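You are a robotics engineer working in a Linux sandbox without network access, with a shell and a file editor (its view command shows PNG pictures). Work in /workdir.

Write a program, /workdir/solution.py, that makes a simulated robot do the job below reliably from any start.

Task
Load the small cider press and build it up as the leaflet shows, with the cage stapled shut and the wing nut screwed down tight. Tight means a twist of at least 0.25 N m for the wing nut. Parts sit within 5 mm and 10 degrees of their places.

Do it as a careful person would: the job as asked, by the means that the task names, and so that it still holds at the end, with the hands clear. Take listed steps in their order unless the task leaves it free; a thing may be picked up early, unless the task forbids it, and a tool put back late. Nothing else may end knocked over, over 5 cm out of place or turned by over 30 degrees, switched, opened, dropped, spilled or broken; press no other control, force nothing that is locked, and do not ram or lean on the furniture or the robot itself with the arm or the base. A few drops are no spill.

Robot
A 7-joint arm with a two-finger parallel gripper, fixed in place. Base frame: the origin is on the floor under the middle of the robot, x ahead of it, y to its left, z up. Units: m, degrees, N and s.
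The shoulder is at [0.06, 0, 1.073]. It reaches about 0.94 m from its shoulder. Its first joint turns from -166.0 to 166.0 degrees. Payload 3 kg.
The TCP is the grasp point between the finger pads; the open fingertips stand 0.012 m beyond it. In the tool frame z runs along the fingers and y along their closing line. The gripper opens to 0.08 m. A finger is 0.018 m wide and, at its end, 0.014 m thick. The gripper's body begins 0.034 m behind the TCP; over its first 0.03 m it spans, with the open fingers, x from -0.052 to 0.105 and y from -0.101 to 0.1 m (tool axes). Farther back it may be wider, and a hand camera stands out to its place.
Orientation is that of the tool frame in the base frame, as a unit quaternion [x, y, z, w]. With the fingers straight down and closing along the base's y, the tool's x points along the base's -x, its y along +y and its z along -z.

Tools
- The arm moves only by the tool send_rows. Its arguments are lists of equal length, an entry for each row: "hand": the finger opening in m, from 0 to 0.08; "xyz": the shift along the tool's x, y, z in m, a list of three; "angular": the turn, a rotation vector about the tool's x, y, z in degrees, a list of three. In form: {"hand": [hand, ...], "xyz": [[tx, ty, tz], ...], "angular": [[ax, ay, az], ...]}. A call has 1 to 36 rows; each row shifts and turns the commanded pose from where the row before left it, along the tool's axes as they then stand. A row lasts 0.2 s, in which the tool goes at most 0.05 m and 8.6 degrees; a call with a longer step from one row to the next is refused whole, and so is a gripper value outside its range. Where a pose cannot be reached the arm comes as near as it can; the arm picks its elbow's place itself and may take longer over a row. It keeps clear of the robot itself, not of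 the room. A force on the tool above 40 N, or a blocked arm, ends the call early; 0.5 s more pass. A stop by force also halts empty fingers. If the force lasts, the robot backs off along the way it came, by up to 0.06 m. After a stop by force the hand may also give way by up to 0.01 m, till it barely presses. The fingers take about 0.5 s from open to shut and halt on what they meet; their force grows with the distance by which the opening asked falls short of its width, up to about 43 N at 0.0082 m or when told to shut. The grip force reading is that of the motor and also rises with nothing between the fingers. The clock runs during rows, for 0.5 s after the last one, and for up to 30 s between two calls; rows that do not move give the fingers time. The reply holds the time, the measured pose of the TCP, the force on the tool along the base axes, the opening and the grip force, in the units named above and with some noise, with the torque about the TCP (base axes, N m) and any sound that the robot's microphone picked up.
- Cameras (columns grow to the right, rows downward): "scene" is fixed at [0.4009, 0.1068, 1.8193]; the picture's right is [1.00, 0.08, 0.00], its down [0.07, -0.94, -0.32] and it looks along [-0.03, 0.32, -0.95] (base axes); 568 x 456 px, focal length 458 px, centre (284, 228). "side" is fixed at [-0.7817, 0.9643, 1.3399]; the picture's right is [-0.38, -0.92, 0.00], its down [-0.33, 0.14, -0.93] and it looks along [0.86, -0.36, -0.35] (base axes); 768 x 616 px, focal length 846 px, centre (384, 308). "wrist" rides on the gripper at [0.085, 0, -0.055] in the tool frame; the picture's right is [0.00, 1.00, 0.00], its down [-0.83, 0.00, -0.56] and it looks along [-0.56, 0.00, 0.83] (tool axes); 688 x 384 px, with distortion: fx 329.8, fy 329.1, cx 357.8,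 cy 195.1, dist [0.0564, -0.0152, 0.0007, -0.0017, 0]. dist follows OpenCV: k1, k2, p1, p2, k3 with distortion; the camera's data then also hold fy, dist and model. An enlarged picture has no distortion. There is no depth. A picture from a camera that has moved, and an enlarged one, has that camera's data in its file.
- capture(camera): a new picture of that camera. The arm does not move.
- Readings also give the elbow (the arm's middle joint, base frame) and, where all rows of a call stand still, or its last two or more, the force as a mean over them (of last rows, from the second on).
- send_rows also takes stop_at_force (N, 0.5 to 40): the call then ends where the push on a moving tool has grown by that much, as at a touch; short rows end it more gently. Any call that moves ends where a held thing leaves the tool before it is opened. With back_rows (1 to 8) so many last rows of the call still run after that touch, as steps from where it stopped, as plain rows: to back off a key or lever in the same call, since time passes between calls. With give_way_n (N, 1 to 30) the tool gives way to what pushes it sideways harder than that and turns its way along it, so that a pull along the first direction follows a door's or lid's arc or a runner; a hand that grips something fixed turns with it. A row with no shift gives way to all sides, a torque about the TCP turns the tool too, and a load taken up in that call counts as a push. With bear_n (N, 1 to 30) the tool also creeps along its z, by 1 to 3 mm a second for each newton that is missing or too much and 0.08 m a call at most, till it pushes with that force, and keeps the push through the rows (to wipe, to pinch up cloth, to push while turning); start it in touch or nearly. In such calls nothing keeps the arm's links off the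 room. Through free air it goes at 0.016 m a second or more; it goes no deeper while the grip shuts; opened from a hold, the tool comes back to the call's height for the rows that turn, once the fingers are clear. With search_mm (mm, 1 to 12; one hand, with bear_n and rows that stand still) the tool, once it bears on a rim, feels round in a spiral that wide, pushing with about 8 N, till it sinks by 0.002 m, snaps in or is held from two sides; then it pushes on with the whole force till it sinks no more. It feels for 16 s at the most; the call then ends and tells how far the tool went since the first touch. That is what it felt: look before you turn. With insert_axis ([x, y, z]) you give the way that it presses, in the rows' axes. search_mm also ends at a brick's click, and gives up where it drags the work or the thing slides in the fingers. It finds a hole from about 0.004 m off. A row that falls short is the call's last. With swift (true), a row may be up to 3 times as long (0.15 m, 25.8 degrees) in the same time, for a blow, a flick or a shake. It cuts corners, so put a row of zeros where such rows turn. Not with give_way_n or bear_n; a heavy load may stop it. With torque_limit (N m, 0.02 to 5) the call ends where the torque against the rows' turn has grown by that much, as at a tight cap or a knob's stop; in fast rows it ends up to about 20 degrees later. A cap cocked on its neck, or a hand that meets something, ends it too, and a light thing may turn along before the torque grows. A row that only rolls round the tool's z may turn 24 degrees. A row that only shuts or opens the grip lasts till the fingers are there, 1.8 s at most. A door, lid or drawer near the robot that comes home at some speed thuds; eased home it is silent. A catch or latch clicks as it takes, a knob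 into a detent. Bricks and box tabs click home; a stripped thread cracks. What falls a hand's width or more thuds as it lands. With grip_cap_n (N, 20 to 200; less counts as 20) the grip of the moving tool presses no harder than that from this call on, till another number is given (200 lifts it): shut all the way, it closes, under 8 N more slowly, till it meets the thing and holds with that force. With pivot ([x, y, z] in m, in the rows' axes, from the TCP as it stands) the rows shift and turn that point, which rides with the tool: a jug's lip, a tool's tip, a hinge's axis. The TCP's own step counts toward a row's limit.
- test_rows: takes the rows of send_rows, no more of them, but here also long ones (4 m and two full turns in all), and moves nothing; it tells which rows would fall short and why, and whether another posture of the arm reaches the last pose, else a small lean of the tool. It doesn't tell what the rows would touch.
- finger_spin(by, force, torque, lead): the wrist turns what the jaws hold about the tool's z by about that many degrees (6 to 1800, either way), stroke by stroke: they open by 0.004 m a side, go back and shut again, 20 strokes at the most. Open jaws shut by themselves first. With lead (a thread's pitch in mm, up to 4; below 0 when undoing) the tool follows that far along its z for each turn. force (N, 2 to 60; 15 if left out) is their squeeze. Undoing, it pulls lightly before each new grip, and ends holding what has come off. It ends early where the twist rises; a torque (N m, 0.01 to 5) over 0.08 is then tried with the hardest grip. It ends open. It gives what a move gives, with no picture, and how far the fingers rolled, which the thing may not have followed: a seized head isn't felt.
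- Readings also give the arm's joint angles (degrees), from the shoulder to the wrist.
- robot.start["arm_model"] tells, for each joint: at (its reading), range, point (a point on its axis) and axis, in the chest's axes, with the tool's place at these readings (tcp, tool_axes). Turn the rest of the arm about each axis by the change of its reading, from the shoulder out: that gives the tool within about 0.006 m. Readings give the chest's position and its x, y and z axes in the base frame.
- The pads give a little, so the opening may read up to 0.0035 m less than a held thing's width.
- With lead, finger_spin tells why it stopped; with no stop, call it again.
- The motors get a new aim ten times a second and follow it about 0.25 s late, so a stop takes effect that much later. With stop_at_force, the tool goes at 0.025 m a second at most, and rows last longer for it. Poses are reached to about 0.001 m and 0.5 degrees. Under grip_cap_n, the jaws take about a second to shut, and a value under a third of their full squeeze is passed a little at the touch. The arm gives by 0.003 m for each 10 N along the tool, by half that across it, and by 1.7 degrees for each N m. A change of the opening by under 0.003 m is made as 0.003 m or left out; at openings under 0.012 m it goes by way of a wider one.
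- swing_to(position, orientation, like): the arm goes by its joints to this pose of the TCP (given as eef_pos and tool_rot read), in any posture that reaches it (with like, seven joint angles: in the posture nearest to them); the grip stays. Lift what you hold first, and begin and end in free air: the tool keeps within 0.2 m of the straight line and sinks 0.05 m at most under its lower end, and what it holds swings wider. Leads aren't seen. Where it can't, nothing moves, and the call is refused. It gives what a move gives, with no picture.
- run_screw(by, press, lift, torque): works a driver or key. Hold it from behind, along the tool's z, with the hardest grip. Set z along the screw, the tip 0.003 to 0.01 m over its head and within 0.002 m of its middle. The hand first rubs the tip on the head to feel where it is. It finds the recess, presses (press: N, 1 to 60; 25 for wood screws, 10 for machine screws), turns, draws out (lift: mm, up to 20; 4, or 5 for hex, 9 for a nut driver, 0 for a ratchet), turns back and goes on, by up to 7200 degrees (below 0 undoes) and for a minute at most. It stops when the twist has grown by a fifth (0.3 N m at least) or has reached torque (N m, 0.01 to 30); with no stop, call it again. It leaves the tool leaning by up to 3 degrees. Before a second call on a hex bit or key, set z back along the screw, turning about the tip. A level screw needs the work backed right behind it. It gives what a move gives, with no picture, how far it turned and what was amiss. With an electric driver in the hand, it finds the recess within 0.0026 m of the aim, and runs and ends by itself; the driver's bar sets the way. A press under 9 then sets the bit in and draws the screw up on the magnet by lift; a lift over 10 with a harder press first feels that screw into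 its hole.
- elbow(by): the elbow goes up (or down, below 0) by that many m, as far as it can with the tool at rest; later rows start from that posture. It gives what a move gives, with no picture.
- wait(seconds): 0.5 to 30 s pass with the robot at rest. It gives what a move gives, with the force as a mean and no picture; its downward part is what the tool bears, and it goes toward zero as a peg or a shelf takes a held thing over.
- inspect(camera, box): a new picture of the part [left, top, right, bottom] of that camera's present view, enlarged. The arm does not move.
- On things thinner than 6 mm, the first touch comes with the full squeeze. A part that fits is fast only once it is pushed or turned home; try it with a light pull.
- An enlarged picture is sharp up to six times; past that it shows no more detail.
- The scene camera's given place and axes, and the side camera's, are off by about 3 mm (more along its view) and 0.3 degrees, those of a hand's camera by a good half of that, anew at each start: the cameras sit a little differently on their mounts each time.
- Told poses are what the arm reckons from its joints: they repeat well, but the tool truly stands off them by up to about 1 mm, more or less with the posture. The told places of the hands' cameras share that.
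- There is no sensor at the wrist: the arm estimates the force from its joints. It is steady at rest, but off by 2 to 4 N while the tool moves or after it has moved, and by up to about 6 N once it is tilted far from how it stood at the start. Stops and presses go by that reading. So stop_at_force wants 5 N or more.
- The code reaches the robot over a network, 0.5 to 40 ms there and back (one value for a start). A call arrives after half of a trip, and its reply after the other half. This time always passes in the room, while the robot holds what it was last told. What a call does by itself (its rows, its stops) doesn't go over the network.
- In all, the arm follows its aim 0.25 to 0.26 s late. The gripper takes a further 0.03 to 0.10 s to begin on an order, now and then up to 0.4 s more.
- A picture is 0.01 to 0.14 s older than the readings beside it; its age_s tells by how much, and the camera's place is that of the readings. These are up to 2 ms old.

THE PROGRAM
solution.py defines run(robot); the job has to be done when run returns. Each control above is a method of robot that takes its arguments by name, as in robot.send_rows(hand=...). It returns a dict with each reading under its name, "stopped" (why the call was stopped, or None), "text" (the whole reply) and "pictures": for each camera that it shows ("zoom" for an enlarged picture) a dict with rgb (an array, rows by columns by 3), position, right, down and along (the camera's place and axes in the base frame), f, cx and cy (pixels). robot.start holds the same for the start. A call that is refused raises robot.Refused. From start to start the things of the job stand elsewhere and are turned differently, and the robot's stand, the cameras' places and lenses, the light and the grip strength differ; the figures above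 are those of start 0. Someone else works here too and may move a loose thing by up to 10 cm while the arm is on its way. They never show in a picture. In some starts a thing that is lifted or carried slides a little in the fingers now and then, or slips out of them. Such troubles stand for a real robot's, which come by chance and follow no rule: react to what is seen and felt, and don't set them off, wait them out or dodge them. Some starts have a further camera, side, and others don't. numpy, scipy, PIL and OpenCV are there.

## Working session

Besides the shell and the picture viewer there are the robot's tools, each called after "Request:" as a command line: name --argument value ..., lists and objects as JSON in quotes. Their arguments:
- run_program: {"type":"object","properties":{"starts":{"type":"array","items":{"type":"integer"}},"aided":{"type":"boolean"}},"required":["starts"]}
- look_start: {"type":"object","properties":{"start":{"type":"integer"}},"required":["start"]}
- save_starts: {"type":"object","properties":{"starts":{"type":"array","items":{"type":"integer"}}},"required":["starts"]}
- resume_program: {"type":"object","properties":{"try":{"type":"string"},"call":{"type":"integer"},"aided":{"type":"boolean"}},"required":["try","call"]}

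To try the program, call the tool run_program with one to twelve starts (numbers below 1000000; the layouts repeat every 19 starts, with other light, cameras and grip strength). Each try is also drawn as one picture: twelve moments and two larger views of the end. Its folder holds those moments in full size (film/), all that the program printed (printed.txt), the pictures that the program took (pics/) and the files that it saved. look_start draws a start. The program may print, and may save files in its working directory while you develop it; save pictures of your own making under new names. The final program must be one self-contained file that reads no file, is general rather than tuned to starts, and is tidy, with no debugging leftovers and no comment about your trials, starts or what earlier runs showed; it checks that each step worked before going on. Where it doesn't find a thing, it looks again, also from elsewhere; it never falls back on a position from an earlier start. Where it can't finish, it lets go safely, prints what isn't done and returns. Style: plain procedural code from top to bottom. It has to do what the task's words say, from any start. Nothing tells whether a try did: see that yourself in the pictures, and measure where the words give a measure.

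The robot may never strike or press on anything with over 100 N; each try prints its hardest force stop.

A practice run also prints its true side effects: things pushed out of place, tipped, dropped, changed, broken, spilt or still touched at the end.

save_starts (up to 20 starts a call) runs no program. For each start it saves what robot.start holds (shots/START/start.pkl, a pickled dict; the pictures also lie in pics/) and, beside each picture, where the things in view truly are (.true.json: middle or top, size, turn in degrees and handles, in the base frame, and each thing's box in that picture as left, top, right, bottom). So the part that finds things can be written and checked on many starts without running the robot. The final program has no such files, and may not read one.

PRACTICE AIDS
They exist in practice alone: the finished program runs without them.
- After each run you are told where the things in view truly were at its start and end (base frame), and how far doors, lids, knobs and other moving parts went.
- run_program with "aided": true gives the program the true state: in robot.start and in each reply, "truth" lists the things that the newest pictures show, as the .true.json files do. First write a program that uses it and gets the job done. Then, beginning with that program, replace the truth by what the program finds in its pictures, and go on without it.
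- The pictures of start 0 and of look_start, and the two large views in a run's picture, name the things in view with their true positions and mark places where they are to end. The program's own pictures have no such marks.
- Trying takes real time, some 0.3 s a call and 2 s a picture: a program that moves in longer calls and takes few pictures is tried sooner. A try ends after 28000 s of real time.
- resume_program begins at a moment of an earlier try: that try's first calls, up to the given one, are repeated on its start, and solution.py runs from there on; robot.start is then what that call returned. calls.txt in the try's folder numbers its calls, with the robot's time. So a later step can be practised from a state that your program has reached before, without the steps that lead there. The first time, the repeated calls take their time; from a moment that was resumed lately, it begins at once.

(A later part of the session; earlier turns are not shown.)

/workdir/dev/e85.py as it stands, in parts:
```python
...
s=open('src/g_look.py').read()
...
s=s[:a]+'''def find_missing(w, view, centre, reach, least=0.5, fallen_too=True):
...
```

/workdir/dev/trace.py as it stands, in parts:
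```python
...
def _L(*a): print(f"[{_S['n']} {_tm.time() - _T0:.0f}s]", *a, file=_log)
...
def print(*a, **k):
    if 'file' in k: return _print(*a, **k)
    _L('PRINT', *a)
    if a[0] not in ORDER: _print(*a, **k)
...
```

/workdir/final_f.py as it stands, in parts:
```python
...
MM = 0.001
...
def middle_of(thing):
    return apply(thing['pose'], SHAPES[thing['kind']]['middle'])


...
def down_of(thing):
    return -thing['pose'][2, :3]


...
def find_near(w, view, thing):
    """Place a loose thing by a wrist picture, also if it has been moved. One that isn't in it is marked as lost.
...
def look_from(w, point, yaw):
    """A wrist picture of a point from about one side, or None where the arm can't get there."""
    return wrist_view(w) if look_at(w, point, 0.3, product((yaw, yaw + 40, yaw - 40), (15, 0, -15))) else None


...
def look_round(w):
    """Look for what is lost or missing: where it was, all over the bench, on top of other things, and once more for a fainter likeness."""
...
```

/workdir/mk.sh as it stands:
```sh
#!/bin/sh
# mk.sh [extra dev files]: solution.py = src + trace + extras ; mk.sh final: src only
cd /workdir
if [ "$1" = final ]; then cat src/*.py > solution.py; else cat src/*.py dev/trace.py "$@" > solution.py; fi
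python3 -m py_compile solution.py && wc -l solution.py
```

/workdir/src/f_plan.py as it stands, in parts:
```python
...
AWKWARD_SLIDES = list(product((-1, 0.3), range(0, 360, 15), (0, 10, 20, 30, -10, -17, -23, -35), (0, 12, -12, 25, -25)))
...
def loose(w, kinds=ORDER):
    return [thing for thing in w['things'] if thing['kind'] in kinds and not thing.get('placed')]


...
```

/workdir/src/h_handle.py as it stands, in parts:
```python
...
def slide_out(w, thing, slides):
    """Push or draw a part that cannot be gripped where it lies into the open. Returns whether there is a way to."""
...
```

```bash
cd /workdir; grep -v '  \. ' runs/097_start159/log.txt | cut -c1-190
```

```text
[178 224s] == look round ['staple'] t 276.2
[181 226s] refit v1 staple 0 [-0. -0.  0.] [ 0. -0. -0.]
[181 226s] refit v1 staple 0 [-0.  0.  0.] [ 0. -0. -0.]
[181 227s] found v1 [('staple', [0.568, 0.656, 0.763], 118, None)]
[183 229s] refit v2 staple 0.82 [ 5.2  5.2 -0. ] [0. 0. 1.]
[183 231s] == slide staple [0.57, 0.663, 0.763] t 280.8
[183 234s] slide 135 None
[183 234s] == slide staple [0.57, 0.663, 0.763] t 280.8
[183 259s] slide 1920 (array([-141.,   38.,    0.]), False, 'tilt', 17)
[191 289s] == look round ['staple'] t 328.8
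[195 292s] refit v3 staple 0 [-0. -0.  0.] [ 0. -0. -0.]
[195 292s] refit v3 staple 0 [-0.  0.  0.] [ 0. -0. -0.]
[195 293s] found v3 [('staple', [0.557, 0.686, 0.745], -34, None)]
[195 293s] == slide staple [0.557, 0.686, 0.745] t 332.9
[195 298s] slide 135 (array([-102.,   27.,    0.]), True, 'tilt', 28)
[201 309s]   ! send_rows {'stop_at_force': 6} ['stopped in row 6: the force on the tool changed by as much as was asked']
[205 316s] == look round ['staple'] t 358.5
[211 321s] refit v4 staple 0 [-0. -0.  0.] [ 0. -0. -0.]
[211 321s] refit v4 staple 0 [-0.  0.  0.] [ 0. -0. -0.]
[211 322s] found v4 [('staple', [0.525, 0.695, 0.745], -89, None)]
[211 322s] == slide staple [0.525, 0.695, 0.745] t 365.4
[211 325s] slide 135 (array([-144.,  -83.,    0.]), True, 'tilt', 40)
[215 337s]   ! send_rows {'stop_at_force': 6} ['stopped in row 5: the force on the tool changed by as much as was asked']
[219 347s] == look round ['staple'] t 393.4
[223 352s] refit v5 staple 0 [-0. -0.  0.] [ 0. -0. -0.]
[223 352s] refit v5 staple 0 [-0.  0.  0.] [ 0. -0. -0.]
[223 352s] found v5 [('staple', [0.382, 0.613, 0.745], -82, None)]
[223 353s] == pick staple [0.382, 0.613, 0.745] at [-10.   0. -13.] lean 24 skew (0, 0) cost 12.8 aside [0. 0. 0.] t 400.1
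[226 357s] refit v6 staple 0.9 [-0.   0.7 -0.4] [ 0.5 -0.   0. ]
[228 359s] refit v7 staple 0.91 [-0.  -0.3  0.1] [ 0.3  0.  -0. ]
[234 365s] hold v8 True [ 0.4 -0.   0.4] [ 0.3 -1.8 -0. ] 0.85 w 0.0236
[234 365s] == bench [0.24 0.53]
[236 369s] hold v9 True [0.3 0.2 0.3] [ 0.4  1.5 -0.2] 0.85 w 0.0236
[244 378s] refit v10 staple 0.88 [-0.   0.3 -0.2] [-1.1 -0.   0. ]
[244 378s] == pick staple [0.245, 0.525, 0.745] at [-10.   0.  15.] lean -24 skew (0, 0) cost 3.5 aside [0. 0. 0.] t 426.7
[251 384s] refit v11 staple 0.85 [-0.   0.  -0.8] [ 0.3  0.  -0. ]
[253 387s] refit v12 staple 0.91 [-0.   0.   0.4] [-0.1  0.  -0. ]
[257 392s] hold v13 True [-0.1  0.1 -0.1] [ 0.2 -0.6  0.2] 0.89 w 0.027
[262 405s] hold v14 True [ 0.2 -0.1  0.3] [-0.2 -1.9 -0.3] 0.89 w 0.027
[262 405s] press v14 ['[ 0.3 -0.6 -0. ] [0. 0. 0.]', '[ 1.  -0.8 -0. ] [0.  0.  0.4]', '[-0.8  0.8 -0. ] [-0.  -0.  -0.1]']
[265 411s]   ! send_rows {'stop_at_force': 8} ['stopped in row 11: the force on the tool changed by as much as was asked']
[270 415s] press v15 ['[ 0.2 -0.2 -0. ] [-0.  0.  0.]']
[270 415s] refit v15 staple 0.76 [-0.3 -0.3  0. ] [-0.   0.  -0.2]
[270 415s] PRINT staple True [-0.9 -0.2  0. ] -0.4
[270 415s] PRINT LAB staples in
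[272 417s] end 464.8
```

View /workdir/runs/097_start159/film.png

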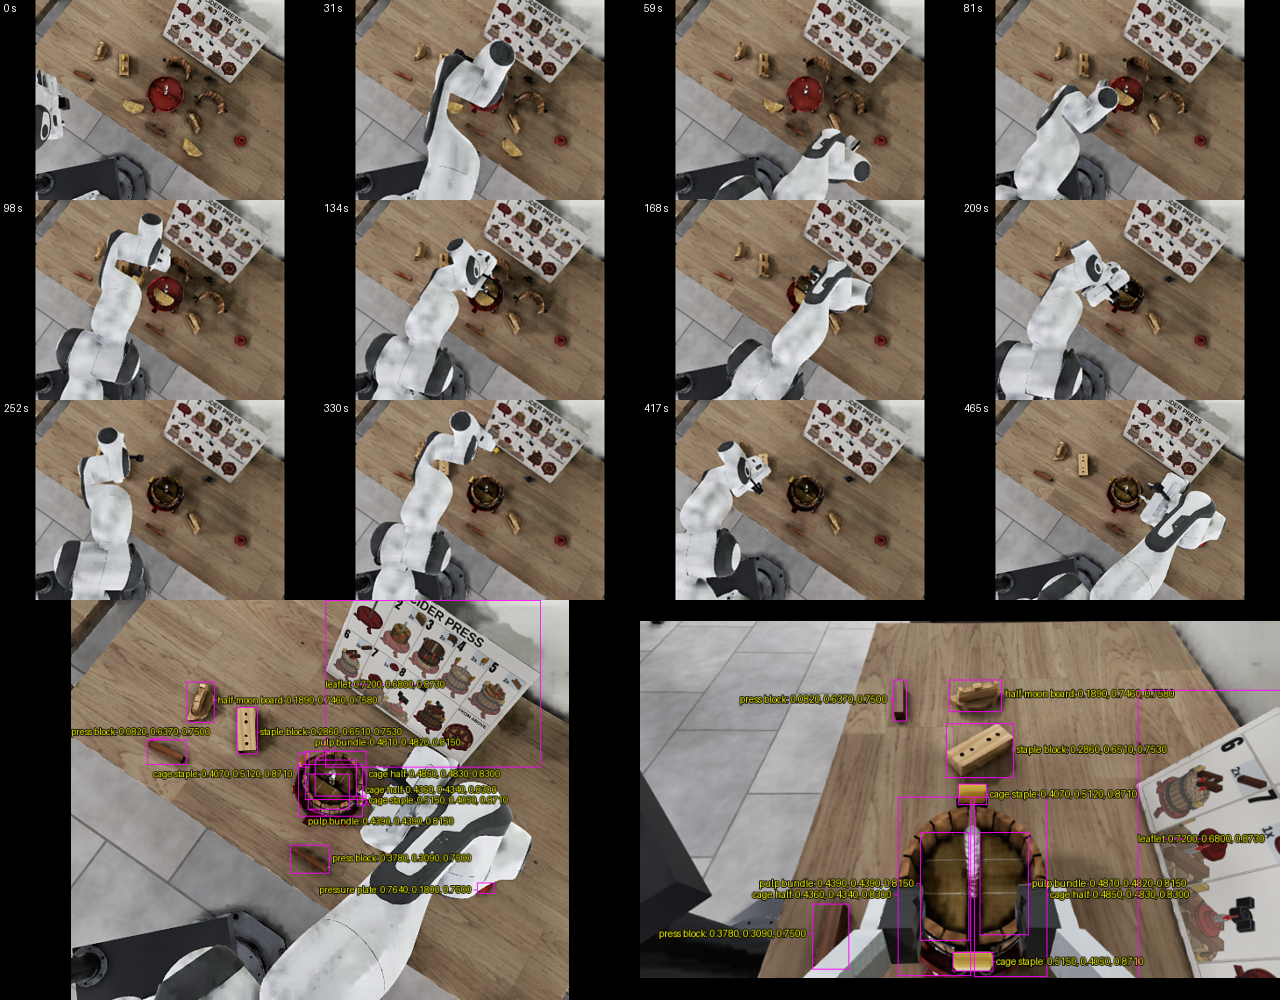

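```bash
cd /workdir; cat > dev/x_tilt.py <<'E'


# ---- lab: slides with the hand tilted to the side
def build(w):
    for n, thing in enumerate(loose(w, ['block', 'nut', 'plate', 'board'])):
        kind = thing['kind']
        if not any(thing is t for t in w['things']): continue
        view = look_from(w, middle_of(thing), 180)
        if not view or not find_near(w, view, thing): continue
        before = middle_of(thing); share = (0.3, 0.3, -1)[n % 3]
        ok = slide_out(w, thing, [s for s in AWKWARD_SLIDES if abs(s[3]) == 25 and s[0] == share and s[1] % 30 == 0])
        if ok:
            look_round(w); t = min(loose(w, [kind]), key=lambda t: np.linalg.norm(middle_of(t) - before))
            _L('LAB slid', kind, share, ((middle_of(t) - before) / MM).round(), down_of(t).round(1))
        else: _L('LAB no slide', kind, share)
E
./mk.sh dev/x_tilt.py
```

```text
2437 solution.py
```

Request:
run_program --starts '[7,8,3,12]'

```text
start 7: the program ran to its end; ended at 216 s after 121 calls; force stops 0; side effects: none; picture: runs/098_start7/film.png
truly, at the start (base frame, m): pulp bundle middle [0.293, 0.429, 0.771], turned 150.0 degrees; cage half middle [0.554, 0.575, 0.786], turned -47.0 degrees; cage staple middle [0.284, 0.623, 0.767], turned -10.0 degrees; half-moon board middle [0.189, 0.746, 0.758], turned -117.0 degrees; press block middle [0.082, 0.637, 0.75], turned -128.0 degrees; pulp bundle middle [0.519, 0.189, 0.771], turned 124.0 degrees; cage half middle [0.662, 0.385, 0.786], turned -37.0 degrees; cage staple middle [0.294, 0.678, 0.767], turned -10.0 degrees; half-moon board middle [0.574, 0.307, 0.758], turned -77.0 degrees; press block middle [0.378, 0.309, 0.75], turned 46.0 degrees; pressure plate middle [0.764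, 0.18, 0.75], turned 123.0 degrees; wing nut middle [0.689, 0.498, 0.755], turned -24.0 degrees; staple block middle [0.289, 0.651, 0.753], turned -10.0 degrees
truly, at the end (base frame, m): pulp bundle middle [0.293, 0.429, 0.771], turned 150.0 degrees; cage half middle [0.554, 0.575, 0.786], turned -47.0 degrees; cage staple middle [0.284, 0.623, 0.767], turned -10.0 degrees; half-moon board middle [0.185, 0.628, 0.758], turned -117.0 degrees; press block middle [0.007, 0.681, 0.75], turned -128.0 degrees; pulp bundle middle [0.519, 0.189, 0.771], turned 124.0 degrees; cage half middle [0.662, 0.385, 0.786], turned -37.0 degrees; cage staple middle [0.294, 0.678, 0.767], turned -10.0 degrees; half-moon board middle [0.605, 0.292, 0.758], turned -80.0 degrees; press block middle [0.411, 0.277, 0.75], turned 46.0 degrees; pressure plate middle [0.718, 0.134, 0.75], turned 123.0 degrees; wing nut middle [0.689, 0.498, 0.755], turned -24.0 degrees; leaflet middle [0.72, 0.68, 0.873], turned -49.0 degrees
The press is built up and the wing nut is tight.

start 8: the program ran to its end; ended at 233 s after 135 calls; force stops 0; side effects: none; picture: runs/098_start8/film.png
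truly, at the start (base frame, m): pulp bundle middle [0.629, 0.229, 0.771], turned -38.0 degrees; cage half middle [0.852, 0.171, 0.786], turned 34.0 degrees; cage staple middle [0.74, 0.297, 0.767], turned -65.0 degrees; half-moon board middle [0.856, -0.005, 0.758], turned 39.0 degrees; press block middle [0.778, 0.439, 0.75], turned -146.0 degrees; pulp bundle middle [0.547, 0.037, 0.771], turned 107.0 degrees; cage half middle [0.713, -0.401, 0.786], turned -84.0 degrees; cage staple middle [0.791, 0.321, 0.767], turned -65.0 degrees; half-moon board middle [0.919, -0.215, 0.758], turned -171.0 degrees; press block middle [0.671, -0.149, 0.75], turned -84.0 degrees; pressure plate middle [0.565, -0.218, 0.75], turned 153.0 degrees; wing nut middle [0.562, -0.423, 0.755], turned 52.0 degrees
truly, at the end (base frame, m): pulp bundle middle [0.629, 0.229, 0.771], turned -38.0 degrees; cage half middle [0.852, 0.171, 0.786], turned 34.0 degrees; cage staple middle [0.74, 0.297, 0.767], turned -65.0 degrees; half-moon board middle [0.835, 0.03, 0.758], turned 33.0 degrees; press block middle [0.621, 0.396, 0.75], turned -140.0 degrees; pulp bundle middle [0.547, 0.037, 0.771], turned 107.0 degrees; cage half middle [0.713, -0.401, 0.786], turned -84.0 degrees; cage staple middle [0.791, 0.321, 0.767], turned -65.0 degrees; half-moon board middle [0.918, -0.216, 0.758], turned -171.0 degrees; press block middle [0.671, -0.213, 0.75], turned -84.0 degrees; pressure plate middle [0.522, -0.292, 0.75], turned 153.0 degrees; wing nut middle [0.532, -0.475, 0.755], turned 60.0 degrees
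The press is built up and the wing nut is tight.

start 3: the program ran to its end; ended at 229 s after 130 calls; force stops 0; side effects: none; picture: runs/098_start3/film.png
truly, at the start (base frame, m): pulp bundle middle [0.399, 0.218, 0.771], turned -14.0 degrees; cage half middle [0.47, 0.591, 0.786], turned 173.0 degrees; cage staple middle [0.22, 0.505, 0.767], turned -32.0 degrees; half-moon board middle [0.355, 0.74, 0.758], turned -59.0 degrees; press block middle [0.116, 0.565, 0.75], turned 39.0 degrees; pulp bundle middle [0.607, 0.145, 0.771], turned -115.0 degrees; cage half middle [0.762, 0.279, 0.786], turned -123.0 degrees; cage staple middle [0.25, 0.552, 0.767], turned -32.0 degrees; half-moon board middle [0.627, 0.447, 0.758], turned -2.0 degrees; press block middle [0.57, 0.274, 0.75], turned -169.0 degrees; pressure plate middle [0.795, 0.136, 0.75], turned 83.0 degrees; wing nut middle [0.66, 0.049, 0.755], turned -6.0 degrees; staple block middle [0.235, 0.529, 0.753], turned -32.0 degrees
truly, at the end (base frame, m): pulp bundle middle [0.399, 0.218, 0.771], turned -14.0 degrees; cage half middle [0.47, 0.591, 0.786], turned 173.0 degrees; cage staple middle [0.22, 0.505, 0.767], turned -32.0 degrees; half-moon board middle [0.323, 0.621, 0.758], turned -63.0 degrees; press block middle [0.026, 0.617, 0.75], turned 39.0 degrees; pulp bundle middle [0.607, 0.145, 0.771], turned -115.0 degrees; cage half middle [0.762, 0.279, 0.786], turned -123.0 degrees; cage staple middle [0.25, 0.552, 0.767], turned -32.0 degrees; half-moon board middle [0.627, 0.388, 0.758], turned -4.0 degrees; press block middle [0.495, 0.199, 0.75], turned -169.0 degrees; pressure plate middle [0.709, 0.135, 0.75], turned 83.0 degrees; wing nut middle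 [0.617, -0.021, 0.755], turned -13.0 degrees
The press is built up and the wing nut is tight.

start 12: the program ran to its end; ended at 227 s after 131 calls; force stops 0; side effects: none; picture: runs/098_start12/film.png
truly, at the start (base frame, m): pulp bundle middle [0.246, 0.452, 0.771], turned 155.0 degrees; cage half middle [0.342, 0.731, 0.786], turned -149.0 degrees; cage staple middle [0.112, 0.734, 0.767], turned -7.0 degrees; half-moon board middle [0.409, 0.615, 0.758], turned 134.0 degrees; press block middle [0.155, 0.53, 0.75], turned -61.0 degrees; pulp bundle middle [0.505, 0.288, 0.771], turned 97.0 degrees; cage half middle [0.714, 0.392, 0.786], turned 96.0 degrees; cage staple middle [0.118, 0.789, 0.767], turned -7.0 degrees; half-moon board middle [0.744, 0.1, 0.758], turned -152.0 degrees; press block middle [0.569, 0.339, 0.75], turned 41.0 degrees; pressure plate middle [0.577, 0.101, 0.75], turned -138.0 degrees; wing nut middle [0.624, 0.21, 0.755], turned -88.0 degrees
truly, at the end (base frame, m): pulp bundle middle [0.246, 0.452, 0.771], turned 155.0 degrees; cage half middle [0.342, 0.731, 0.786], turned -149.0 degrees; cage staple middle [0.112, 0.734, 0.767], turned -7.0 degrees; half-moon board middle [0.249, 0.616, 0.758], turned 136.0 degrees; press block middle [0.113, 0.571, 0.749], turned 114.0 degrees; pulp bundle middle [0.505, 0.288, 0.771], turned 97.0 degrees; cage half middle [0.716, 0.394, 0.786], turned 96.0 degrees; cage staple middle [0.118, 0.789, 0.767], turned -7.0 degrees; half-moon board middle [0.705, 0.033, 0.758], turned 172.0 degrees; press block middle [0.592, 0.379, 0.75], turned 40.0 degrees; pressure plate middle [0.544, 0.133, 0.75], turned -138.0 degrees; wing nut middle [0.681, 0.191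, 0.755], turned -99.0 degrees
The press is built up and the wing nut is tight.
```

```bash
cd /workdir; for s in 7 8 3 12; do echo "-- $s"; grep -E 'LAB|\] slide ' runs/098_start$s/log.txt | cut -c1-140; done; python3 - <<'E'
import re,glob
for f in glob.glob('/workdir/runs/098_start*/log.txt'):
    F=[max(abs(float(x)) for x in m.split()) for m in re.findall(r' F \[([^\]]*)\]',open(f).read())]; print(f[-20:],max(F))
E
```

```text
-- 7
[31 60s] slide 192 (array([-47., -47.,   0.]), True, 'tilt', 25)
[45 76s] LAB slid plate 0.3 [-46. -47.   0.] [ 0.  0. -1.]
[50 81s] slide 192 (array([  -0., -166.,    0.]), True, 'tilt', 27)
[61 97s] LAB slid board 0.3 [  -4. -118.    0.] [ 0. -0. -1.]
[65 104s] slide 192 (array([ 40., -23.,   0.]), False, 'tilt', 25)
[77 119s] LAB slid board -1 [ 31. -15.   0.] [ 0. -0. -1.]
[79 122s] slide 192 (array([ 33., -33.,   0.]), True, 'tilt', 38)
[93 138s] LAB slid block 0.3 [ 33. -32.  -0.] [-0.  0. -1.]
[98 143s] slide 192 (array([-74.,  43.,   0.]), True, 'tilt', 25)
[114 163s] LAB slid block 0.3 [-75.  44.  -0.] [ 0.  0. -1.]
[119 173s] slide 192 None
[119 173s] LAB no slide nut -1
-- 8
[26 52s] slide 192 (array([-43., -74.,   0.]), True, 'tilt', 25)
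[39 71s] LAB slid plate 0.3 [-43. -74.   0.] [ 0.  0. -1.]
[42 75s] slide 192 (array([-166.,    0.,    0.]), True, 'tilt', 25)
[53 87s] LAB slid board 0.3 [-1.  0.  0.] [ 0. -0. -1.]
[55 94s] slide 192 (array([-23.,  40.,   0.]), False, 'tilt', 42)
[72 113s] LAB slid board -1 [-21.  35.   0.] [ 0.  0. -1.]
[74 116s] slide 192 (array([ -0., -66.,   0.]), True, 'tilt', 25)
[86 130s] LAB slid block 0.3 [ -0. -65.  -0.] [ 0. -0. -1.]
[88 134s] slide 192 (array([-160.,  -43.,    0.]), True, 'tilt', 42)
[106 158s] LAB slid block 0.3 [-159.  -40.    0.] [ 0. -0. -1.]
[111 164s] slide 192 (array([-33., -57.,   0.]), False, 'tilt', 33)
[133 184s] LAB slid nut -1 [-30. -52.   0.] [ 0.  0. -1.]
-- 3
[32 61s] slide 192 (array([-86.,   0.,   0.]), True, 'tilt', 27)
[44 76s] LAB slid plate 0.3 [-86.  -1.  -0.] [ 0.  0. -1.]
[49 82s] slide 192 (array([ -33., -122.,    0.]), True, 'tilt', 25)
[60 98s] LAB slid board 0.3 [ -31. -119.    0.] [-0. -0. -1.]
[62 102s] slide 192 (array([ -0., -66.,   0.]), False, 'tilt', 27)
[74 118s] LAB slid board -1 [ -1. -59.   0.] [ 0.  0. -1.]
[76 123s] slide 192 (array([-75., -75.,   0.]), True, 'tilt', 25)
[90 141s] LAB slid block 0.3 [-74. -75.  -0.] [ 0.  0. -1.]
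[92 144s] slide 192 (array([-92.,  53.,   0.]), True, 'tilt', 25)
[109 167s] LAB slid block 0.3 [-91.  52.  -0.] [-0.  0. -1.]
[115 174s] slide 192 (array([-43., -74.,   0.]), False, 'tilt', 25)
[128 190s] LAB slid nut -1 [-43. -70.  -0.] [ 0. -0. -1.]
-- 12
[30 59s] slide 192 (array([-33.,  33.,   0.]), True, 'tilt', 30)
[45 77s] LAB slid plate 0.3 [-33.  32.  -0.] [ 0. -0. -1.]
[49 81s] slide 192 (array([-166.,    0.,    0.]), True, 'tilt', 25)
[60 98s] LAB slid board 0.3 [-160.    0.    0.] [ 0.  0. -1.]
[64 103s] slide 192 (array([-53., -92.,   0.]), False, 'tilt', 27)
[76 120s] LAB slid board -1 [-40. -68.  -0.] [-0.  0. -1.]
[78 123s] slide 192 (array([23., 40.,  0.]), True, 'tilt', 25)
[92 137s] LAB slid block 0.3 [23. 40. -0.] [ 0. -0. -1.]
[94 140s] slide 192 (array([-61.,  61.,   0.]), True, 'tilt', 25)
[110 160s] LAB slid block 0.3 [-40.  44.   0.] [ 0.  0. -1.]
[115 165s] slide 192 (array([ 64., -17.,   0.]), False, 'tilt', 25)
[129 182s] LAB slid nut -1 [ 56. -18.  -0.] [ 0.  0. -1.]
s/098_start3/log.txt 5.9
/098_start12/log.txt 5.6
s/098_start7/log.txt 8.9
s/098_start8/log.txt 8.7
```

```bash
cd /workdir; ./mk.sh final; awk 'length>150' solution.py | wc -l; python3 -m pyflakes solution.py 2>/dev/null | head; cp solution.py final_g.py; cp -r src src_old16; diff final_f.py final_g.py
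```

```text
2348 solution.py
0
1142,1144c1142,1146
< # Ways to slide a part: where the fingers go (0 is behind it, -1 behind its top, above 0 on its top), their yaw from its way, and their lean.
< SLIDES = [*product([0], range(0, 360, 30), (0, 20, 40, -17, -28)), *product((-1, 0.85, 0.7, 0.55, 0.3), (0, 30, -30), (0, -17, -28)),
<           *product((-1, 0.85, 0.7, 0.55, 0.3), (180, 150, 210), (20, 40))]
---
> # Ways to slide a part: where the fingers go (0 is behind it, -1 behind its top, above 0 on its top), their yaw from its way,
> # their lean, and their tilt to the side.
> SLIDES = [*product([0], range(0, 360, 30), (0, 20, 40, -17, -28), [0]), *product((-1, 0.85, 0.7, 0.55, 0.3), (0, 30, -30), (0, -17, -28), [0]),
>           *product((-1, 0.85, 0.7, 0.55, 0.3), (180, 150, 210), (20, 40), [0])]
> AWKWARD_SLIDES = list(product((-1, 0.3), range(0, 360, 15), (0, 10, 20, 30, -10, -17, -23, -35), (0, 12, -12, 25, -25)))
1575c1577
< def plan_slide(w, thing):
---
> def plan_slide(w, thing, slides):
1583,1585c1585,1588
<     for heading, (share, yaw, lean) in product(headings, SLIDES):
<         along, cost = turn(z=heading)[:3, 0], abs(lean) / 40 + (yaw % 180 > 0) + (share != 0)
<         if cost + min(ends[heading])[0] + 0.5 >= best[0]:
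---
>     for heading, (share, yaw, lean, tilt) in product(headings, slides):
>         along, cost = turn(z=heading)[:3, 0], abs(lean) / 40 + abs(tilt) / 25 + (yaw % 180 > 0) + (share != 0)
>         tool = tool_pose(middle_of(thing), heading + yaw, lean) @ turn(x=tilt)
>         if cost + min(ends[heading])[0] + 0.5 >= best[0] or wrist_distance(w['chain'], tool) > REACH + SHAPES[thing['kind']]['radius'] + 0.01:
1587d1589
<         tool = tool_pose(middle_of(thing), heading + yaw, lean)
2104c2106
< def slide_out(w, thing):
---
> def slide_out(w, thing, slides):
2106c2108
<     slide = plan_slide(w, thing) if on_bench(w, thing) else None
---
>     slide = plan_slide(w, thing, slides) if on_bench(w, thing) else None
2268c2270,2271
<     return move_aside(w, thing) or slide_out(w, thing) or any(move_aside(w, other) for other in near)
---
>     return (move_aside(w, thing) or slide_out(w, thing, SLIDES) or any(move_aside(w, other) for other in near)
>             or slide_out(w, thing, AWKWARD_SLIDES))
```

Request:
run_program --starts '[171,172,173,174,175,176,177,178,179,180,181,182]'

```text
start 171: the program ran to its end; ended at 716 s after 452 calls; force stops 0; side effects: none; picture: runs/099_start171/film.png
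truly, at the start (base frame, m): pulp bundle middle [0.225, 0.496, 0.771], turned 134.0 degrees; cage half middle [0.272, 0.8, 0.786], turned 117.0 degrees; cage staple middle [0.041, 0.727, 0.767], turned -15.0 degrees; half-moon board middle [0.25, 0.625, 0.758], turned -130.0 degrees; press block middle [0.144, 0.688, 0.75], turned 43.0 degrees; pulp bundle middle [0.568, 0.146, 0.771], turned -121.0 degrees; cage half middle [0.497, 0.56, 0.786], turned 47.0 degrees; cage staple middle [0.056, 0.781, 0.767], turned -15.0 degrees; half-moon board middle [0.5, 0.422, 0.758], turned -133.0 degrees; press block middle [0.463, 0.234, 0.75], turned 111.0 degrees; pressure plate middle [0.649, 0.433, 0.75], turned 67.0 degrees; wing nut middle [0.601, 0.273, 0.755], turned -73.0 degrees
truly, at the end (base frame, m): pulp bundle middle [0.332, 0.544, 0.815], turned 135.0 degrees; cage half middle [0.329, 0.541, 0.83], turned 136.0 degrees; cage staple middle [0.409, 0.513, 0.871], turned -44.0 degrees; half-moon board middle [0.376, 0.589, 0.864], turned -45.0 degrees; press block middle [0.369, 0.554, 0.888], turned -44.0 degrees; pulp bundle middle [0.376, 0.588, 0.815], turned -45.0 degrees; cage half middle [0.378, 0.591, 0.83], turned -43.0 degrees; cage staple middle [0.299, 0.618, 0.871], turned -46.0 degrees; half-moon board middle [0.331, 0.543, 0.864], turned 135.0 degrees; press block middle [0.341, 0.581, 0.888], turned 136.0 degrees; pressure plate middle [0.354, 0.565, 0.908], turned 73.0 degrees; wing nut middle [0.353, 0.566, 0.934], turned -31.0 degrees; leaflet middle [0.597, 0.786, 0.873], turned -53.0 degrees
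The press is built up and the wing nut is tight.

start 172: the program ran to its end; ended at 809 s after 288 calls; force stops 0; side effects: tp board1 is still touched; picture: runs/099_start172/film.png
truly, at the start (base frame, m): pulp bundle middle [0.225, 0.404, 0.771], turned -103.0 degrees; cage half middle [0.422, 0.578, 0.786], turned -115.0 degrees; cage staple middle [0.242, 0.671, 0.767], turned -34.0 degrees; half-moon board middle [0.19, 0.557, 0.758], turned 147.0 degrees; press block middle [0.024, 0.582, 0.75], turned -25.0 degrees; pulp bundle middle [0.622, 0.013, 0.771], turned 94.0 degrees; cage half middle [0.638, 0.357, 0.786], turned 105.0 degrees; cage staple middle [0.274, 0.717, 0.767], turned -34.0 degrees; half-moon board middle [0.383, 0.268, 0.758], turned 79.0 degrees; press block middle [0.818, 0.196, 0.75], turned 74.0 degrees; pressure plate middle [0.438, 0.121, 0.75], turned 20.0 degrees; wing nut middle [0.546, 0.167, 0.755], turned 75.0 degrees
truly, at the end (base frame, m): pulp bundle middle [0.445, 0.447, 0.815], turned -45.0 degrees; cage half middle [0.448, 0.448, 0.83], turned -45.0 degrees; cage staple middle [0.37, 0.477, 0.871], turned -45.0 degrees; half-moon board middle [0.401, 0.402, 0.864], turned 135.0 degrees; press block middle [0.024, 0.582, 0.75], turned -25.0 degrees; pulp bundle middle [0.402, 0.402, 0.815], turned 135.0 degrees; cage half middle [0.399, 0.4, 0.83], turned 135.0 degrees; cage staple middle [0.478, 0.37, 0.871], turned -45.0 degrees; half-moon board middle [0.102, 0.157, 0.069], turned 8.0 degrees; press block middle [0.818, 0.196, 0.75], turned 74.0 degrees; pressure plate middle [0.438, 0.121, 0.75], turned 20.0 degrees; wing nut middle [0.546, 0.167, 0.755], turned 75.0 degrees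; staple block middle [0.258, 0.694, 0.753], turned -34.0 degrees
Not done: a board is not to be found. Still to be fitted: board, block, plate, nut.

start 173: the program ran to its end; ended at 819 s after 499 calls; force stops 0; side effects: none; picture: runs/099_start173/film.png
truly, at the start (base frame, m): pulp bundle middle [0.92, 0.022, 0.771], turned -30.0 degrees; cage half middle [0.729, -0.381, 0.786], turned -39.0 degrees; cage staple middle [0.847, -0.078, 0.767], turned -136.0 degrees; half-moon board middle [0.691, -0.155, 0.758], turned -2.0 degrees; press block middle [0.755, -0.026, 0.75], turned 40.0 degrees; pulp bundle middle [0.338, -0.57, 0.771], turned 134.0 degrees; cage half middle [0.565, -0.533, 0.786], turned -31.0 degrees; cage staple middle [0.886, -0.118, 0.767], turned -136.0 degrees; half-moon board middle [0.414, -0.446, 0.758], turned -4.0 degrees; press block middle [0.428, -0.205, 0.75], turned 117.0 degrees; pressure plate middle [0.207, -0.603, 0.75], turned 154.0 degrees; wing nut middle [0.395, -0.317, 0.755], turned -174.0 degrees
truly, at the end (base frame, m): pulp bundle middle [0.588, -0.376, 0.815], turned -134.0 degrees; cage half middle [0.59, -0.379, 0.83], turned -135.0 degrees; cage staple middle [0.512, -0.409, 0.871], turned -135.0 degrees; half-moon board middle [0.589, -0.377, 0.864], turned -134.0 degrees; press block middle [0.552, -0.369, 0.888], turned 48.0 degrees; pulp bundle middle [0.544, -0.333, 0.815], turned 45.0 degrees; cage half middle [0.541, -0.33, 0.83], turned 45.0 degrees; cage staple middle [0.62, -0.301, 0.871], turned 45.0 degrees; half-moon board middle [0.544, -0.333, 0.864], turned 45.0 degrees; press block middle [0.579, -0.34, 0.888], turned -134.0 degrees; pressure plate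 middle [0.565, -0.355, 0.908], turned -140.0 degrees; wing nut middle [0.566, -0.354, 0.934], turned 173.0 degrees
The press is built up and the wing nut is tight.

start 174: the program ran to its end; ended at 650 s after 428 calls; force stops 0; side effects: none; picture: runs/099_start174/film.png
truly, at the start (base frame, m): pulp bundle middle [0.399, 0.218, 0.771], turned -14.0 degrees; cage half middle [0.47, 0.591, 0.786], turned 173.0 degrees; cage staple middle [0.22, 0.505, 0.767], turned -32.0 degrees; half-moon board middle [0.354, 0.74, 0.758], turned -59.0 degrees; press block middle [0.116, 0.565, 0.75], turned 39.0 degrees; pulp bundle middle [0.607, 0.145, 0.771], turned -115.0 degrees; cage half middle [0.762, 0.28, 0.786], turned -123.0 degrees; cage staple middle [0.25, 0.552, 0.767], turned -32.0 degrees; half-moon board middle [0.627, 0.447, 0.758], turned -2.0 degrees; press block middle [0.57, 0.275, 0.75], turned -169.0 degrees; pressure plate middle [0.794, 0.136, 0.75], turned 83.0 degrees; wing nut middle [0.66, 0.049, 0.755], turned -6.0 degrees; staple block middle [0.235, 0.529, 0.753], turned -32.0 degrees
truly, at the end (base frame, m): pulp bundle middle [0.481, 0.411, 0.815], turned -44.0 degrees; cage half middle [0.435, 0.364, 0.83], turned 137.0 degrees; cage staple middle [0.405, 0.441, 0.871], turned -46.0 degrees; half-moon board middle [0.483, 0.412, 0.864], turned -45.0 degrees; press block middle [0.447, 0.403, 0.888], turned -46.0 degrees; pulp bundle middle [0.438, 0.367, 0.815], turned 135.0 degrees; cage half middle [0.484, 0.414, 0.83], turned -44.0 degrees; cage staple middle [0.514, 0.336, 0.871], turned -48.0 degrees; half-moon board middle [0.438, 0.367, 0.864], turned 135.0 degrees; press block middle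 [0.474, 0.376, 0.888], turned -45.0 degrees; pressure plate middle [0.46, 0.389, 0.908], turned 96.0 degrees; wing nut middle [0.46, 0.389, 0.934], turned -35.0 degrees; staple block middle [0.235, 0.529, 0.753], turned -32.0 degrees
The press is built up and the wing nut is tight.

start 175: the program ran to its end; ended at 646 s after 419 calls; force stops 0; side effects: none; picture: runs/099_start175/film.png
truly, at the start (base frame, m): pulp bundle middle [0.036, 0.595, 0.771], turned 132.0 degrees; cage half middle [0.337, 0.651, 0.786], turned 148.0 degrees; cage staple middle [0.163, 0.577, 0.767], turned -25.0 degrees; half-moon board middle [0.449, 0.558, 0.758], turned 62.0 degrees; press block middle [0.209, 0.454, 0.75], turned -78.0 degrees; pulp bundle middle [0.328, 0.292, 0.771], turned 115.0 degrees; cage half middle [0.596, 0.353, 0.786], turned 127.0 degrees; cage staple middle [0.187, 0.628, 0.767], turned -25.0 degrees; half-moon board middle [0.639, 0.017, 0.758], turned -154.0 degrees; press block middle [0.481, 0.167, 0.75], turned 177.0 degrees; pressure plate middle [0.748, 0.075, 0.75], turned 44.0 degrees; wing nut middle [0.713, 0.234, 0.755], turned 108.0 degrees; staple block middle [0.175, 0.602, 0.753], turned -25.0 degrees
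truly, at the end (base frame, m): pulp bundle middle [0.402, 0.402, 0.815], turned 137.0 degrees; cage half middle [0.399, 0.402, 0.83], turned 135.0 degrees; cage staple middle [0.37, 0.479, 0.871], turned -47.0 degrees; half-moon board middle [0.403, 0.403, 0.864], turned 135.0 degrees; press block middle [0.411, 0.439, 0.888], turned -44.0 degrees; pulp bundle middle [0.447, 0.448, 0.815], turned -45.0 degrees; cage half middle [0.449, 0.45, 0.83], turned -45.0 degrees; cage staple middle [0.478, 0.372, 0.871], turned -45.0 degrees; half-moon board middle [0.446, 0.449, 0.864], turned -45.0 degrees; press block middle [0.438, 0.413, 0.888], turned 136.0 degrees; pressure plate middle [0.425, 0.425, 0.908], turned 51.0 degrees; wing nut middle [0.424, 0.424, 0.934], turned 120.0 degrees; staple block middle [0.175, 0.602, 0.753], turned -26.0 degrees; leaflet middle [0.624, 0.7, 0.873], turned -44.0 degrees
The press is built up and the wing nut is tight.

start 176: the program ran to its end; ended at 650 s after 435 calls; force stops 0; side effects: none; picture: runs/099_start176/film.png
truly, at the start (base frame, m): pulp bundle middle [0.146, 0.365, 0.771], turned 172.0 degrees; cage half middle [0.075, 0.587, 0.786], turned 30.0 degrees; cage staple middle [-0.133, 0.478, 0.767], turned 2.0 degrees; half-moon board middle [0.252, 0.677, 0.758], turned 32.0 degrees; press block middle [0.021, 0.447, 0.75], turned -140.0 degrees; pulp bundle middle [0.611, 0.338, 0.771], turned 4.0 degrees; cage half middle [0.421, 0.592, 0.786], turned 17.0 degrees; cage staple middle [-0.135, 0.534, 0.767], turned 2.0 degrees; half-moon board middle [0.479, 0.479, 0.758], turned 164.0 degrees; press block middle [0.408, 0.359, 0.75], turned 18.0 degrees; pressure plate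 middle [0.676, 0.618, 0.75], turned 118.0 degrees; wing nut middle [0.609, 0.471, 0.755], turned -45.0 degrees; staple block middle [-0.134, 0.506, 0.753], turned 2.0 degrees
truly, at the end (base frame, m): pulp bundle middle [0.25, 0.469, 0.815], turned -179.0 degrees; cage half middle [0.249, 0.535, 0.83], turned 1.0 degrees; cage staple middle [0.173, 0.5, 0.871], turned -179.0 degrees; half-moon board middle [0.249, 0.533, 0.864], turned 0.0 degrees; press block middle [0.231, 0.5, 0.888], turned -179.0 degrees; pulp bundle middle [0.25, 0.531, 0.815], turned 1.0 degrees; cage half middle [0.249, 0.466, 0.83], turned -179.0 degrees; cage staple middle [0.324, 0.501, 0.871], turned 1.0 degrees; half-moon board middle [0.25, 0.469, 0.864], turned 180.0 degrees; press block middle [0.268, 0.501, 0.888], turned 1.0 degrees; pressure plate middle [0.25, 0.5, 0.908], turned 80.0 degrees; wing nut middle [0.25, 0.5, 0.934], turned -14.0 degrees
The press is built up and the wing nut is tight.

start 177: the program ran to its end; ended at 719 s after 436 calls; force stops 0; side effects: none; picture: runs/099_start177/film.png
truly, at the start (base frame, m): pulp bundle middle [0.218, 0.456, 0.771], turned 129.0 degrees; cage half middle [0.346, 0.686, 0.786], turned 149.0 degrees; cage staple middle [-0.001, 0.723, 0.767], turned -49.0 degrees; half-moon board middle [0.217, 0.635, 0.758], turned 117.0 degrees; press block middle [0.359, 0.808, 0.75], turned 32.0 degrees; pulp bundle middle [0.43, 0.258, 0.771], turned -36.0 degrees; cage half middle [0.6, 0.467, 0.786], turned 132.0 degrees; cage staple middle [0.041, 0.76, 0.767], turned -49.0 degrees; half-moon board middle [0.481, 0.384, 0.758], turned 15.0 degrees; press block middle [0.675, 0.131, 0.75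], turned -145.0 degrees; pressure plate middle [0.539, 0.193, 0.75], turned -136.0 degrees; wing nut middle [0.67, 0.37, 0.755], turned -142.0 degrees
truly, at the end (base frame, m): pulp bundle middle [0.367, 0.508, 0.815], turned 134.0 degrees; cage half middle [0.415, 0.554, 0.83], turned -45.0 degrees; cage staple middle [0.337, 0.584, 0.871], turned -45.0 degrees; half-moon board middle [0.368, 0.506, 0.864], turned 135.0 degrees; press block middle [0.404, 0.517, 0.888], turned -43.0 degrees; pulp bundle middle [0.41, 0.551, 0.815], turned -45.0 degrees; cage half middle [0.365, 0.505, 0.83], turned 135.0 degrees; cage staple middle [0.443, 0.475, 0.871], turned -45.0 degrees; half-moon board middle [0.413, 0.553, 0.864], turned -45.0 degrees; press block middle [0.377, 0.544, 0.888], turned 137.0 degrees; pressure plate middle [0.39, 0.531, 0.908], turned -150.0 degrees; wing nut middle [0.389, 0.53, 0.934], turned -152.0 degrees
The press is built up and the wing nut is tight.

start 178: the program ran to its end; ended at 801 s after 484 calls; force stops 0; side effects: none; picture: runs/099_start178/film.png
truly, at the start (base frame, m): pulp bundle middle [0.293, 0.429, 0.771], turned 150.0 degrees; cage half middle [0.554, 0.575, 0.786], turned -47.0 degrees; cage staple middle [0.284, 0.623, 0.767], turned -10.0 degrees; half-moon board middle [0.189, 0.746, 0.758], turned -117.0 degrees; press block middle [0.082, 0.637, 0.75], turned -128.0 degrees; pulp bundle middle [0.519, 0.189, 0.771], turned 124.0 degrees; cage half middle [0.662, 0.386, 0.786], turned -37.0 degrees; cage staple middle [0.294, 0.678, 0.767], turned -10.0 degrees; half-moon board middle [0.574, 0.307, 0.758], turned -77.0 degrees; press block middle [0.378, 0.309, 0.75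], turned 46.0 degrees; pressure plate middle [0.764, 0.18, 0.75], turned 123.0 degrees; wing nut middle [0.689, 0.498, 0.755], turned -24.0 degrees
truly, at the end (base frame, m): pulp bundle middle [0.481, 0.48, 0.815], turned -45.0 degrees; cage half middle [0.483, 0.485, 0.83], turned -45.0 degrees; cage staple middle [0.405, 0.514, 0.871], turned -45.0 degrees; half-moon board middle [0.437, 0.438, 0.864], turned 135.0 degrees; press block middle [0.473, 0.448, 0.888], turned -43.0 degrees; pulp bundle middle [0.439, 0.438, 0.815], turned 135.0 degrees; cage half middle [0.434, 0.435, 0.83], turned 135.0 degrees; cage staple middle [0.512, 0.406, 0.871], turned 136.0 degrees; half-moon board middle [0.481, 0.484, 0.864], turned -45.0 degrees; press block middle [0.446, 0.475, 0.888], turned 137.0 degrees; pressure plate middle [0.459, 0.46, 0.908], turned 108.0 degrees; wing nut middle [0.46, 0.46, 0.934], turned -31.0 degrees; staple block middle [0.289, 0.651, 0.753], turned -10.0 degrees
The press is built up and the wing nut is tight.

start 179: the program ran to its end; ended at 779 s after 496 calls; force stops 0; side effects: none; picture: runs/099_start179/film.png
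truly, at the start (base frame, m): pulp bundle middle [0.629, 0.229, 0.771], turned -38.0 degrees; cage half middle [0.852, 0.171, 0.786], turned 34.0 degrees; cage staple middle [0.74, 0.297, 0.767], turned -65.0 degrees; half-moon board middle [0.856, -0.005, 0.758], turned 39.0 degrees; press block middle [0.778, 0.439, 0.75], turned -146.0 degrees; pulp bundle middle [0.547, 0.037, 0.771], turned 107.0 degrees; cage half middle [0.713, -0.401, 0.786], turned -84.0 degrees; cage staple middle [0.791, 0.321, 0.767], turned -65.0 degrees; half-moon board middle [0.919, -0.215, 0.758], turned -171.0 degrees; press block middle [0.671, -0.149, 0.75], turned -84.0 degrees; pressure plate middle [0.565, -0.218, 0.75], turned 153.0 degrees; wing nut middle [0.562, -0.423, 0.755], turned 52.0 degrees
truly, at the end (base frame, m): pulp bundle middle [0.731, 0.0, 0.815], turned -90.0 degrees; cage half middle [0.666, -0.002, 0.83], turned 90.0 degrees; cage staple middle [0.7, 0.075, 0.871], turned -91.0 degrees; half-moon board middle [0.67, -0.001, 0.864], turned 90.0 degrees; press block middle [0.701, 0.017, 0.888], turned 87.0 degrees; pulp bundle middle [0.67, -0.001, 0.815], turned 90.0 degrees; cage half middle [0.734, -0.002, 0.83], turned -90.0 degrees; cage staple middle [0.701, -0.078, 0.871], turned -92.0 degrees; half-moon board middle [0.731, -0.003, 0.864], turned -90.0 degrees; press block middle [0.701, -0.021, 0.888], turned -93.0 degrees; pressure plate middle [0.7, 0.0, 0.908], turned 156.0 degrees; wing nut middle [0.7, 0.0, 0.934], turned 64.0 degrees; staple block middle [0.767, 0.309, 0.753], turned -65.0 degrees
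The press is built up and the wing nut is tight.

start 180: the program ran to its end; ended at 671 s after 423 calls; force stops 0; side effects: none; picture: runs/099_start180/film.png
truly, at the start (base frame, m): pulp bundle middle [0.542, 0.254, 0.771], turned 71.0 degrees; cage half middle [0.84, 0.387, 0.786], turned -31.0 degrees; cage staple middle [0.618, 0.45, 0.767], turned -103.0 degrees; half-moon board middle [0.868, 0.215, 0.758], turned -136.0 degrees; press block middle [0.667, 0.211, 0.75], turned -83.0 degrees; pulp bundle middle [0.625, -0.129, 0.771], turned -123.0 degrees; cage half middle [0.844, 0.032, 0.786], turned -122.0 degrees; cage staple middle [0.673, 0.437, 0.767], turned -103.0 degrees; half-moon board middle [0.61, -0.285, 0.758], turned -39.0 degrees; press block middle [0.581, 0.106, 0.75], turned 113.0 degrees; pressure plate middle [0.786, -0.355, 0.75], turned 161.0 degrees; wing nut middle [0.81, -0.148, 0.755], turned -53.0 degrees
truly, at the end (base frame, m): pulp bundle middle [0.669, 0.05, 0.815], turned 89.0 degrees; cage half middle [0.735, 0.049, 0.83], turned -90.0 degrees; cage staple middle [0.7, 0.125, 0.871], turned -90.0 degrees; half-moon board middle [0.669, 0.049, 0.864], turned 90.0 degrees; press block middle [0.701, 0.069, 0.888], turned -88.0 degrees; pulp bundle middle [0.73, 0.051, 0.815], turned -90.0 degrees; cage half middle [0.664, 0.05, 0.83], turned 90.0 degrees; cage staple middle [0.7, -0.027, 0.871], turned -90.0 degrees; half-moon board middle [0.732, 0.051, 0.864], turned -90.0 degrees; press block middle [0.7, 0.031, 0.888], turned 91.0 degrees; pressure plate middle [0.701, 0.05, 0.908], turned 152.0 degrees; wing nut middle [0.7, 0.05, 0.934], turned -73.0 degrees
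The press is built up and the wing nut is tight.

start 181: the program ran to its end; ended at 816 s after 518 calls; force stops 0; side effects: none; picture: runs/099_start181/film.png
truly, at the start (base frame, m): pulp bundle middle [0.4, 0.383, 0.771], turned 67.0 degrees; cage half middle [0.359, 0.776, 0.786], turned -50.0 degrees; cage staple middle [0.174, 0.595, 0.767], turned -68.0 degrees; half-moon board middle [0.338, 0.477, 0.758], turned -155.0 degrees; press block middle [0.155, 0.711, 0.75], turned 104.0 degrees; pulp bundle middle [0.536, 0.246, 0.771], turned -125.0 degrees; cage half middle [0.793, 0.352, 0.786], turned 128.0 degrees; cage staple middle [0.226, 0.616, 0.767], turned -68.0 degrees; half-moon board middle [0.653, 0.326, 0.758], turned 145.0 degrees; press block middle [0.629, 0.154, 0.75], turned 118.0 degrees; pressure plate middle [0.708, 0.039, 0.75], turned -44.0 degrees; wing nut middle [0.789, 0.087, 0.755], turned -109.0 degrees
truly, at the end (base frame, m): pulp bundle middle [0.509, 0.437, 0.815], turned 134.0 degrees; cage half middle [0.556, 0.485, 0.83], turned -46.0 degrees; cage staple middle [0.478, 0.514, 0.871], turned 136.0 degrees; half-moon board middle [0.553, 0.481, 0.865], turned -45.0 degrees; press block middle [0.517, 0.471, 0.888], turned 135.0 degrees; pulp bundle middle [0.552, 0.483, 0.815], turned -44.0 degrees; cage half middle [0.506, 0.435, 0.83], turned 134.0 degrees; cage staple middle [0.585, 0.405, 0.871], turned -44.0 degrees; half-moon board middle [0.509, 0.437, 0.864], turned 135.0 degrees; press block middle [0.543, 0.444, 0.888], turned 135.0 degrees; pressure plate middle [0.53, 0.46, 0.908], turned -39.0 degrees; wing nut middle [0.53, 0.46, 0.934], turned 177.0 degrees; staple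 block middle [0.2, 0.605, 0.753], turned -68.0 degrees; leaflet middle [0.739, 0.712, 0.873], turned -49.0 degrees
The press is built up and the wing nut is tight.

start 182: the program ran to its end; ended at 677 s after 429 calls; force stops 0; side effects: none; picture: runs/099_start182/film.png
truly, at the start (base frame, m): pulp bundle middle [0.228, 0.522, 0.771], turned 35.0 degrees; cage half middle [0.36, 0.704, 0.786], turned 137.0 degrees; cage staple middle [0.191, 0.753, 0.767], turned -23.0 degrees; half-moon board middle [0.314, 0.385, 0.758], turned 1.0 degrees; press block middle [0.155, 0.607, 0.75], turned -121.0 degrees; pulp bundle middle [0.626, 0.075, 0.771], turned 147.0 degrees; cage half middle [0.659, 0.435, 0.786], turned 47.0 degrees; cage staple middle [0.213, 0.804, 0.767], turned -23.0 degrees; half-moon board middle [0.536, 0.579, 0.758], turned -77.0 degrees; press block middle [0.511, 0.371, 0.75], turned -172.0 degrees; pressure plate middle [0.772, 0.13, 0.75], turned -50.0 degrees; wing nut middle [0.484, 0.246, 0.755], turned -39.0 degrees
truly, at the end (base frame, m): pulp bundle middle [0.446, 0.517, 0.815], turned -44.0 degrees; cage half middle [0.399, 0.47, 0.83], turned 135.0 degrees; cage staple middle [0.478, 0.441, 0.871], turned -47.0 degrees; half-moon board middle [0.401, 0.473, 0.864], turned 135.0 degrees; press block middle [0.438, 0.481, 0.888], turned -46.0 degrees; pulp bundle middle [0.403, 0.473, 0.815], turned 134.0 degrees; cage half middle [0.45, 0.519, 0.83], turned -45.0 degrees; cage staple middle [0.371, 0.547, 0.871], turned -46.0 degrees; half-moon board middle [0.447, 0.517, 0.864], turned -45.0 degrees; press block middle [0.412, 0.509, 0.888], turned -47.0 degrees; pressure plate middle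 [0.424, 0.496, 0.908], turned -39.0 degrees; wing nut middle [0.424, 0.495, 0.934], turned -49.0 degrees
The press is built up and the wing nut is tight.
```

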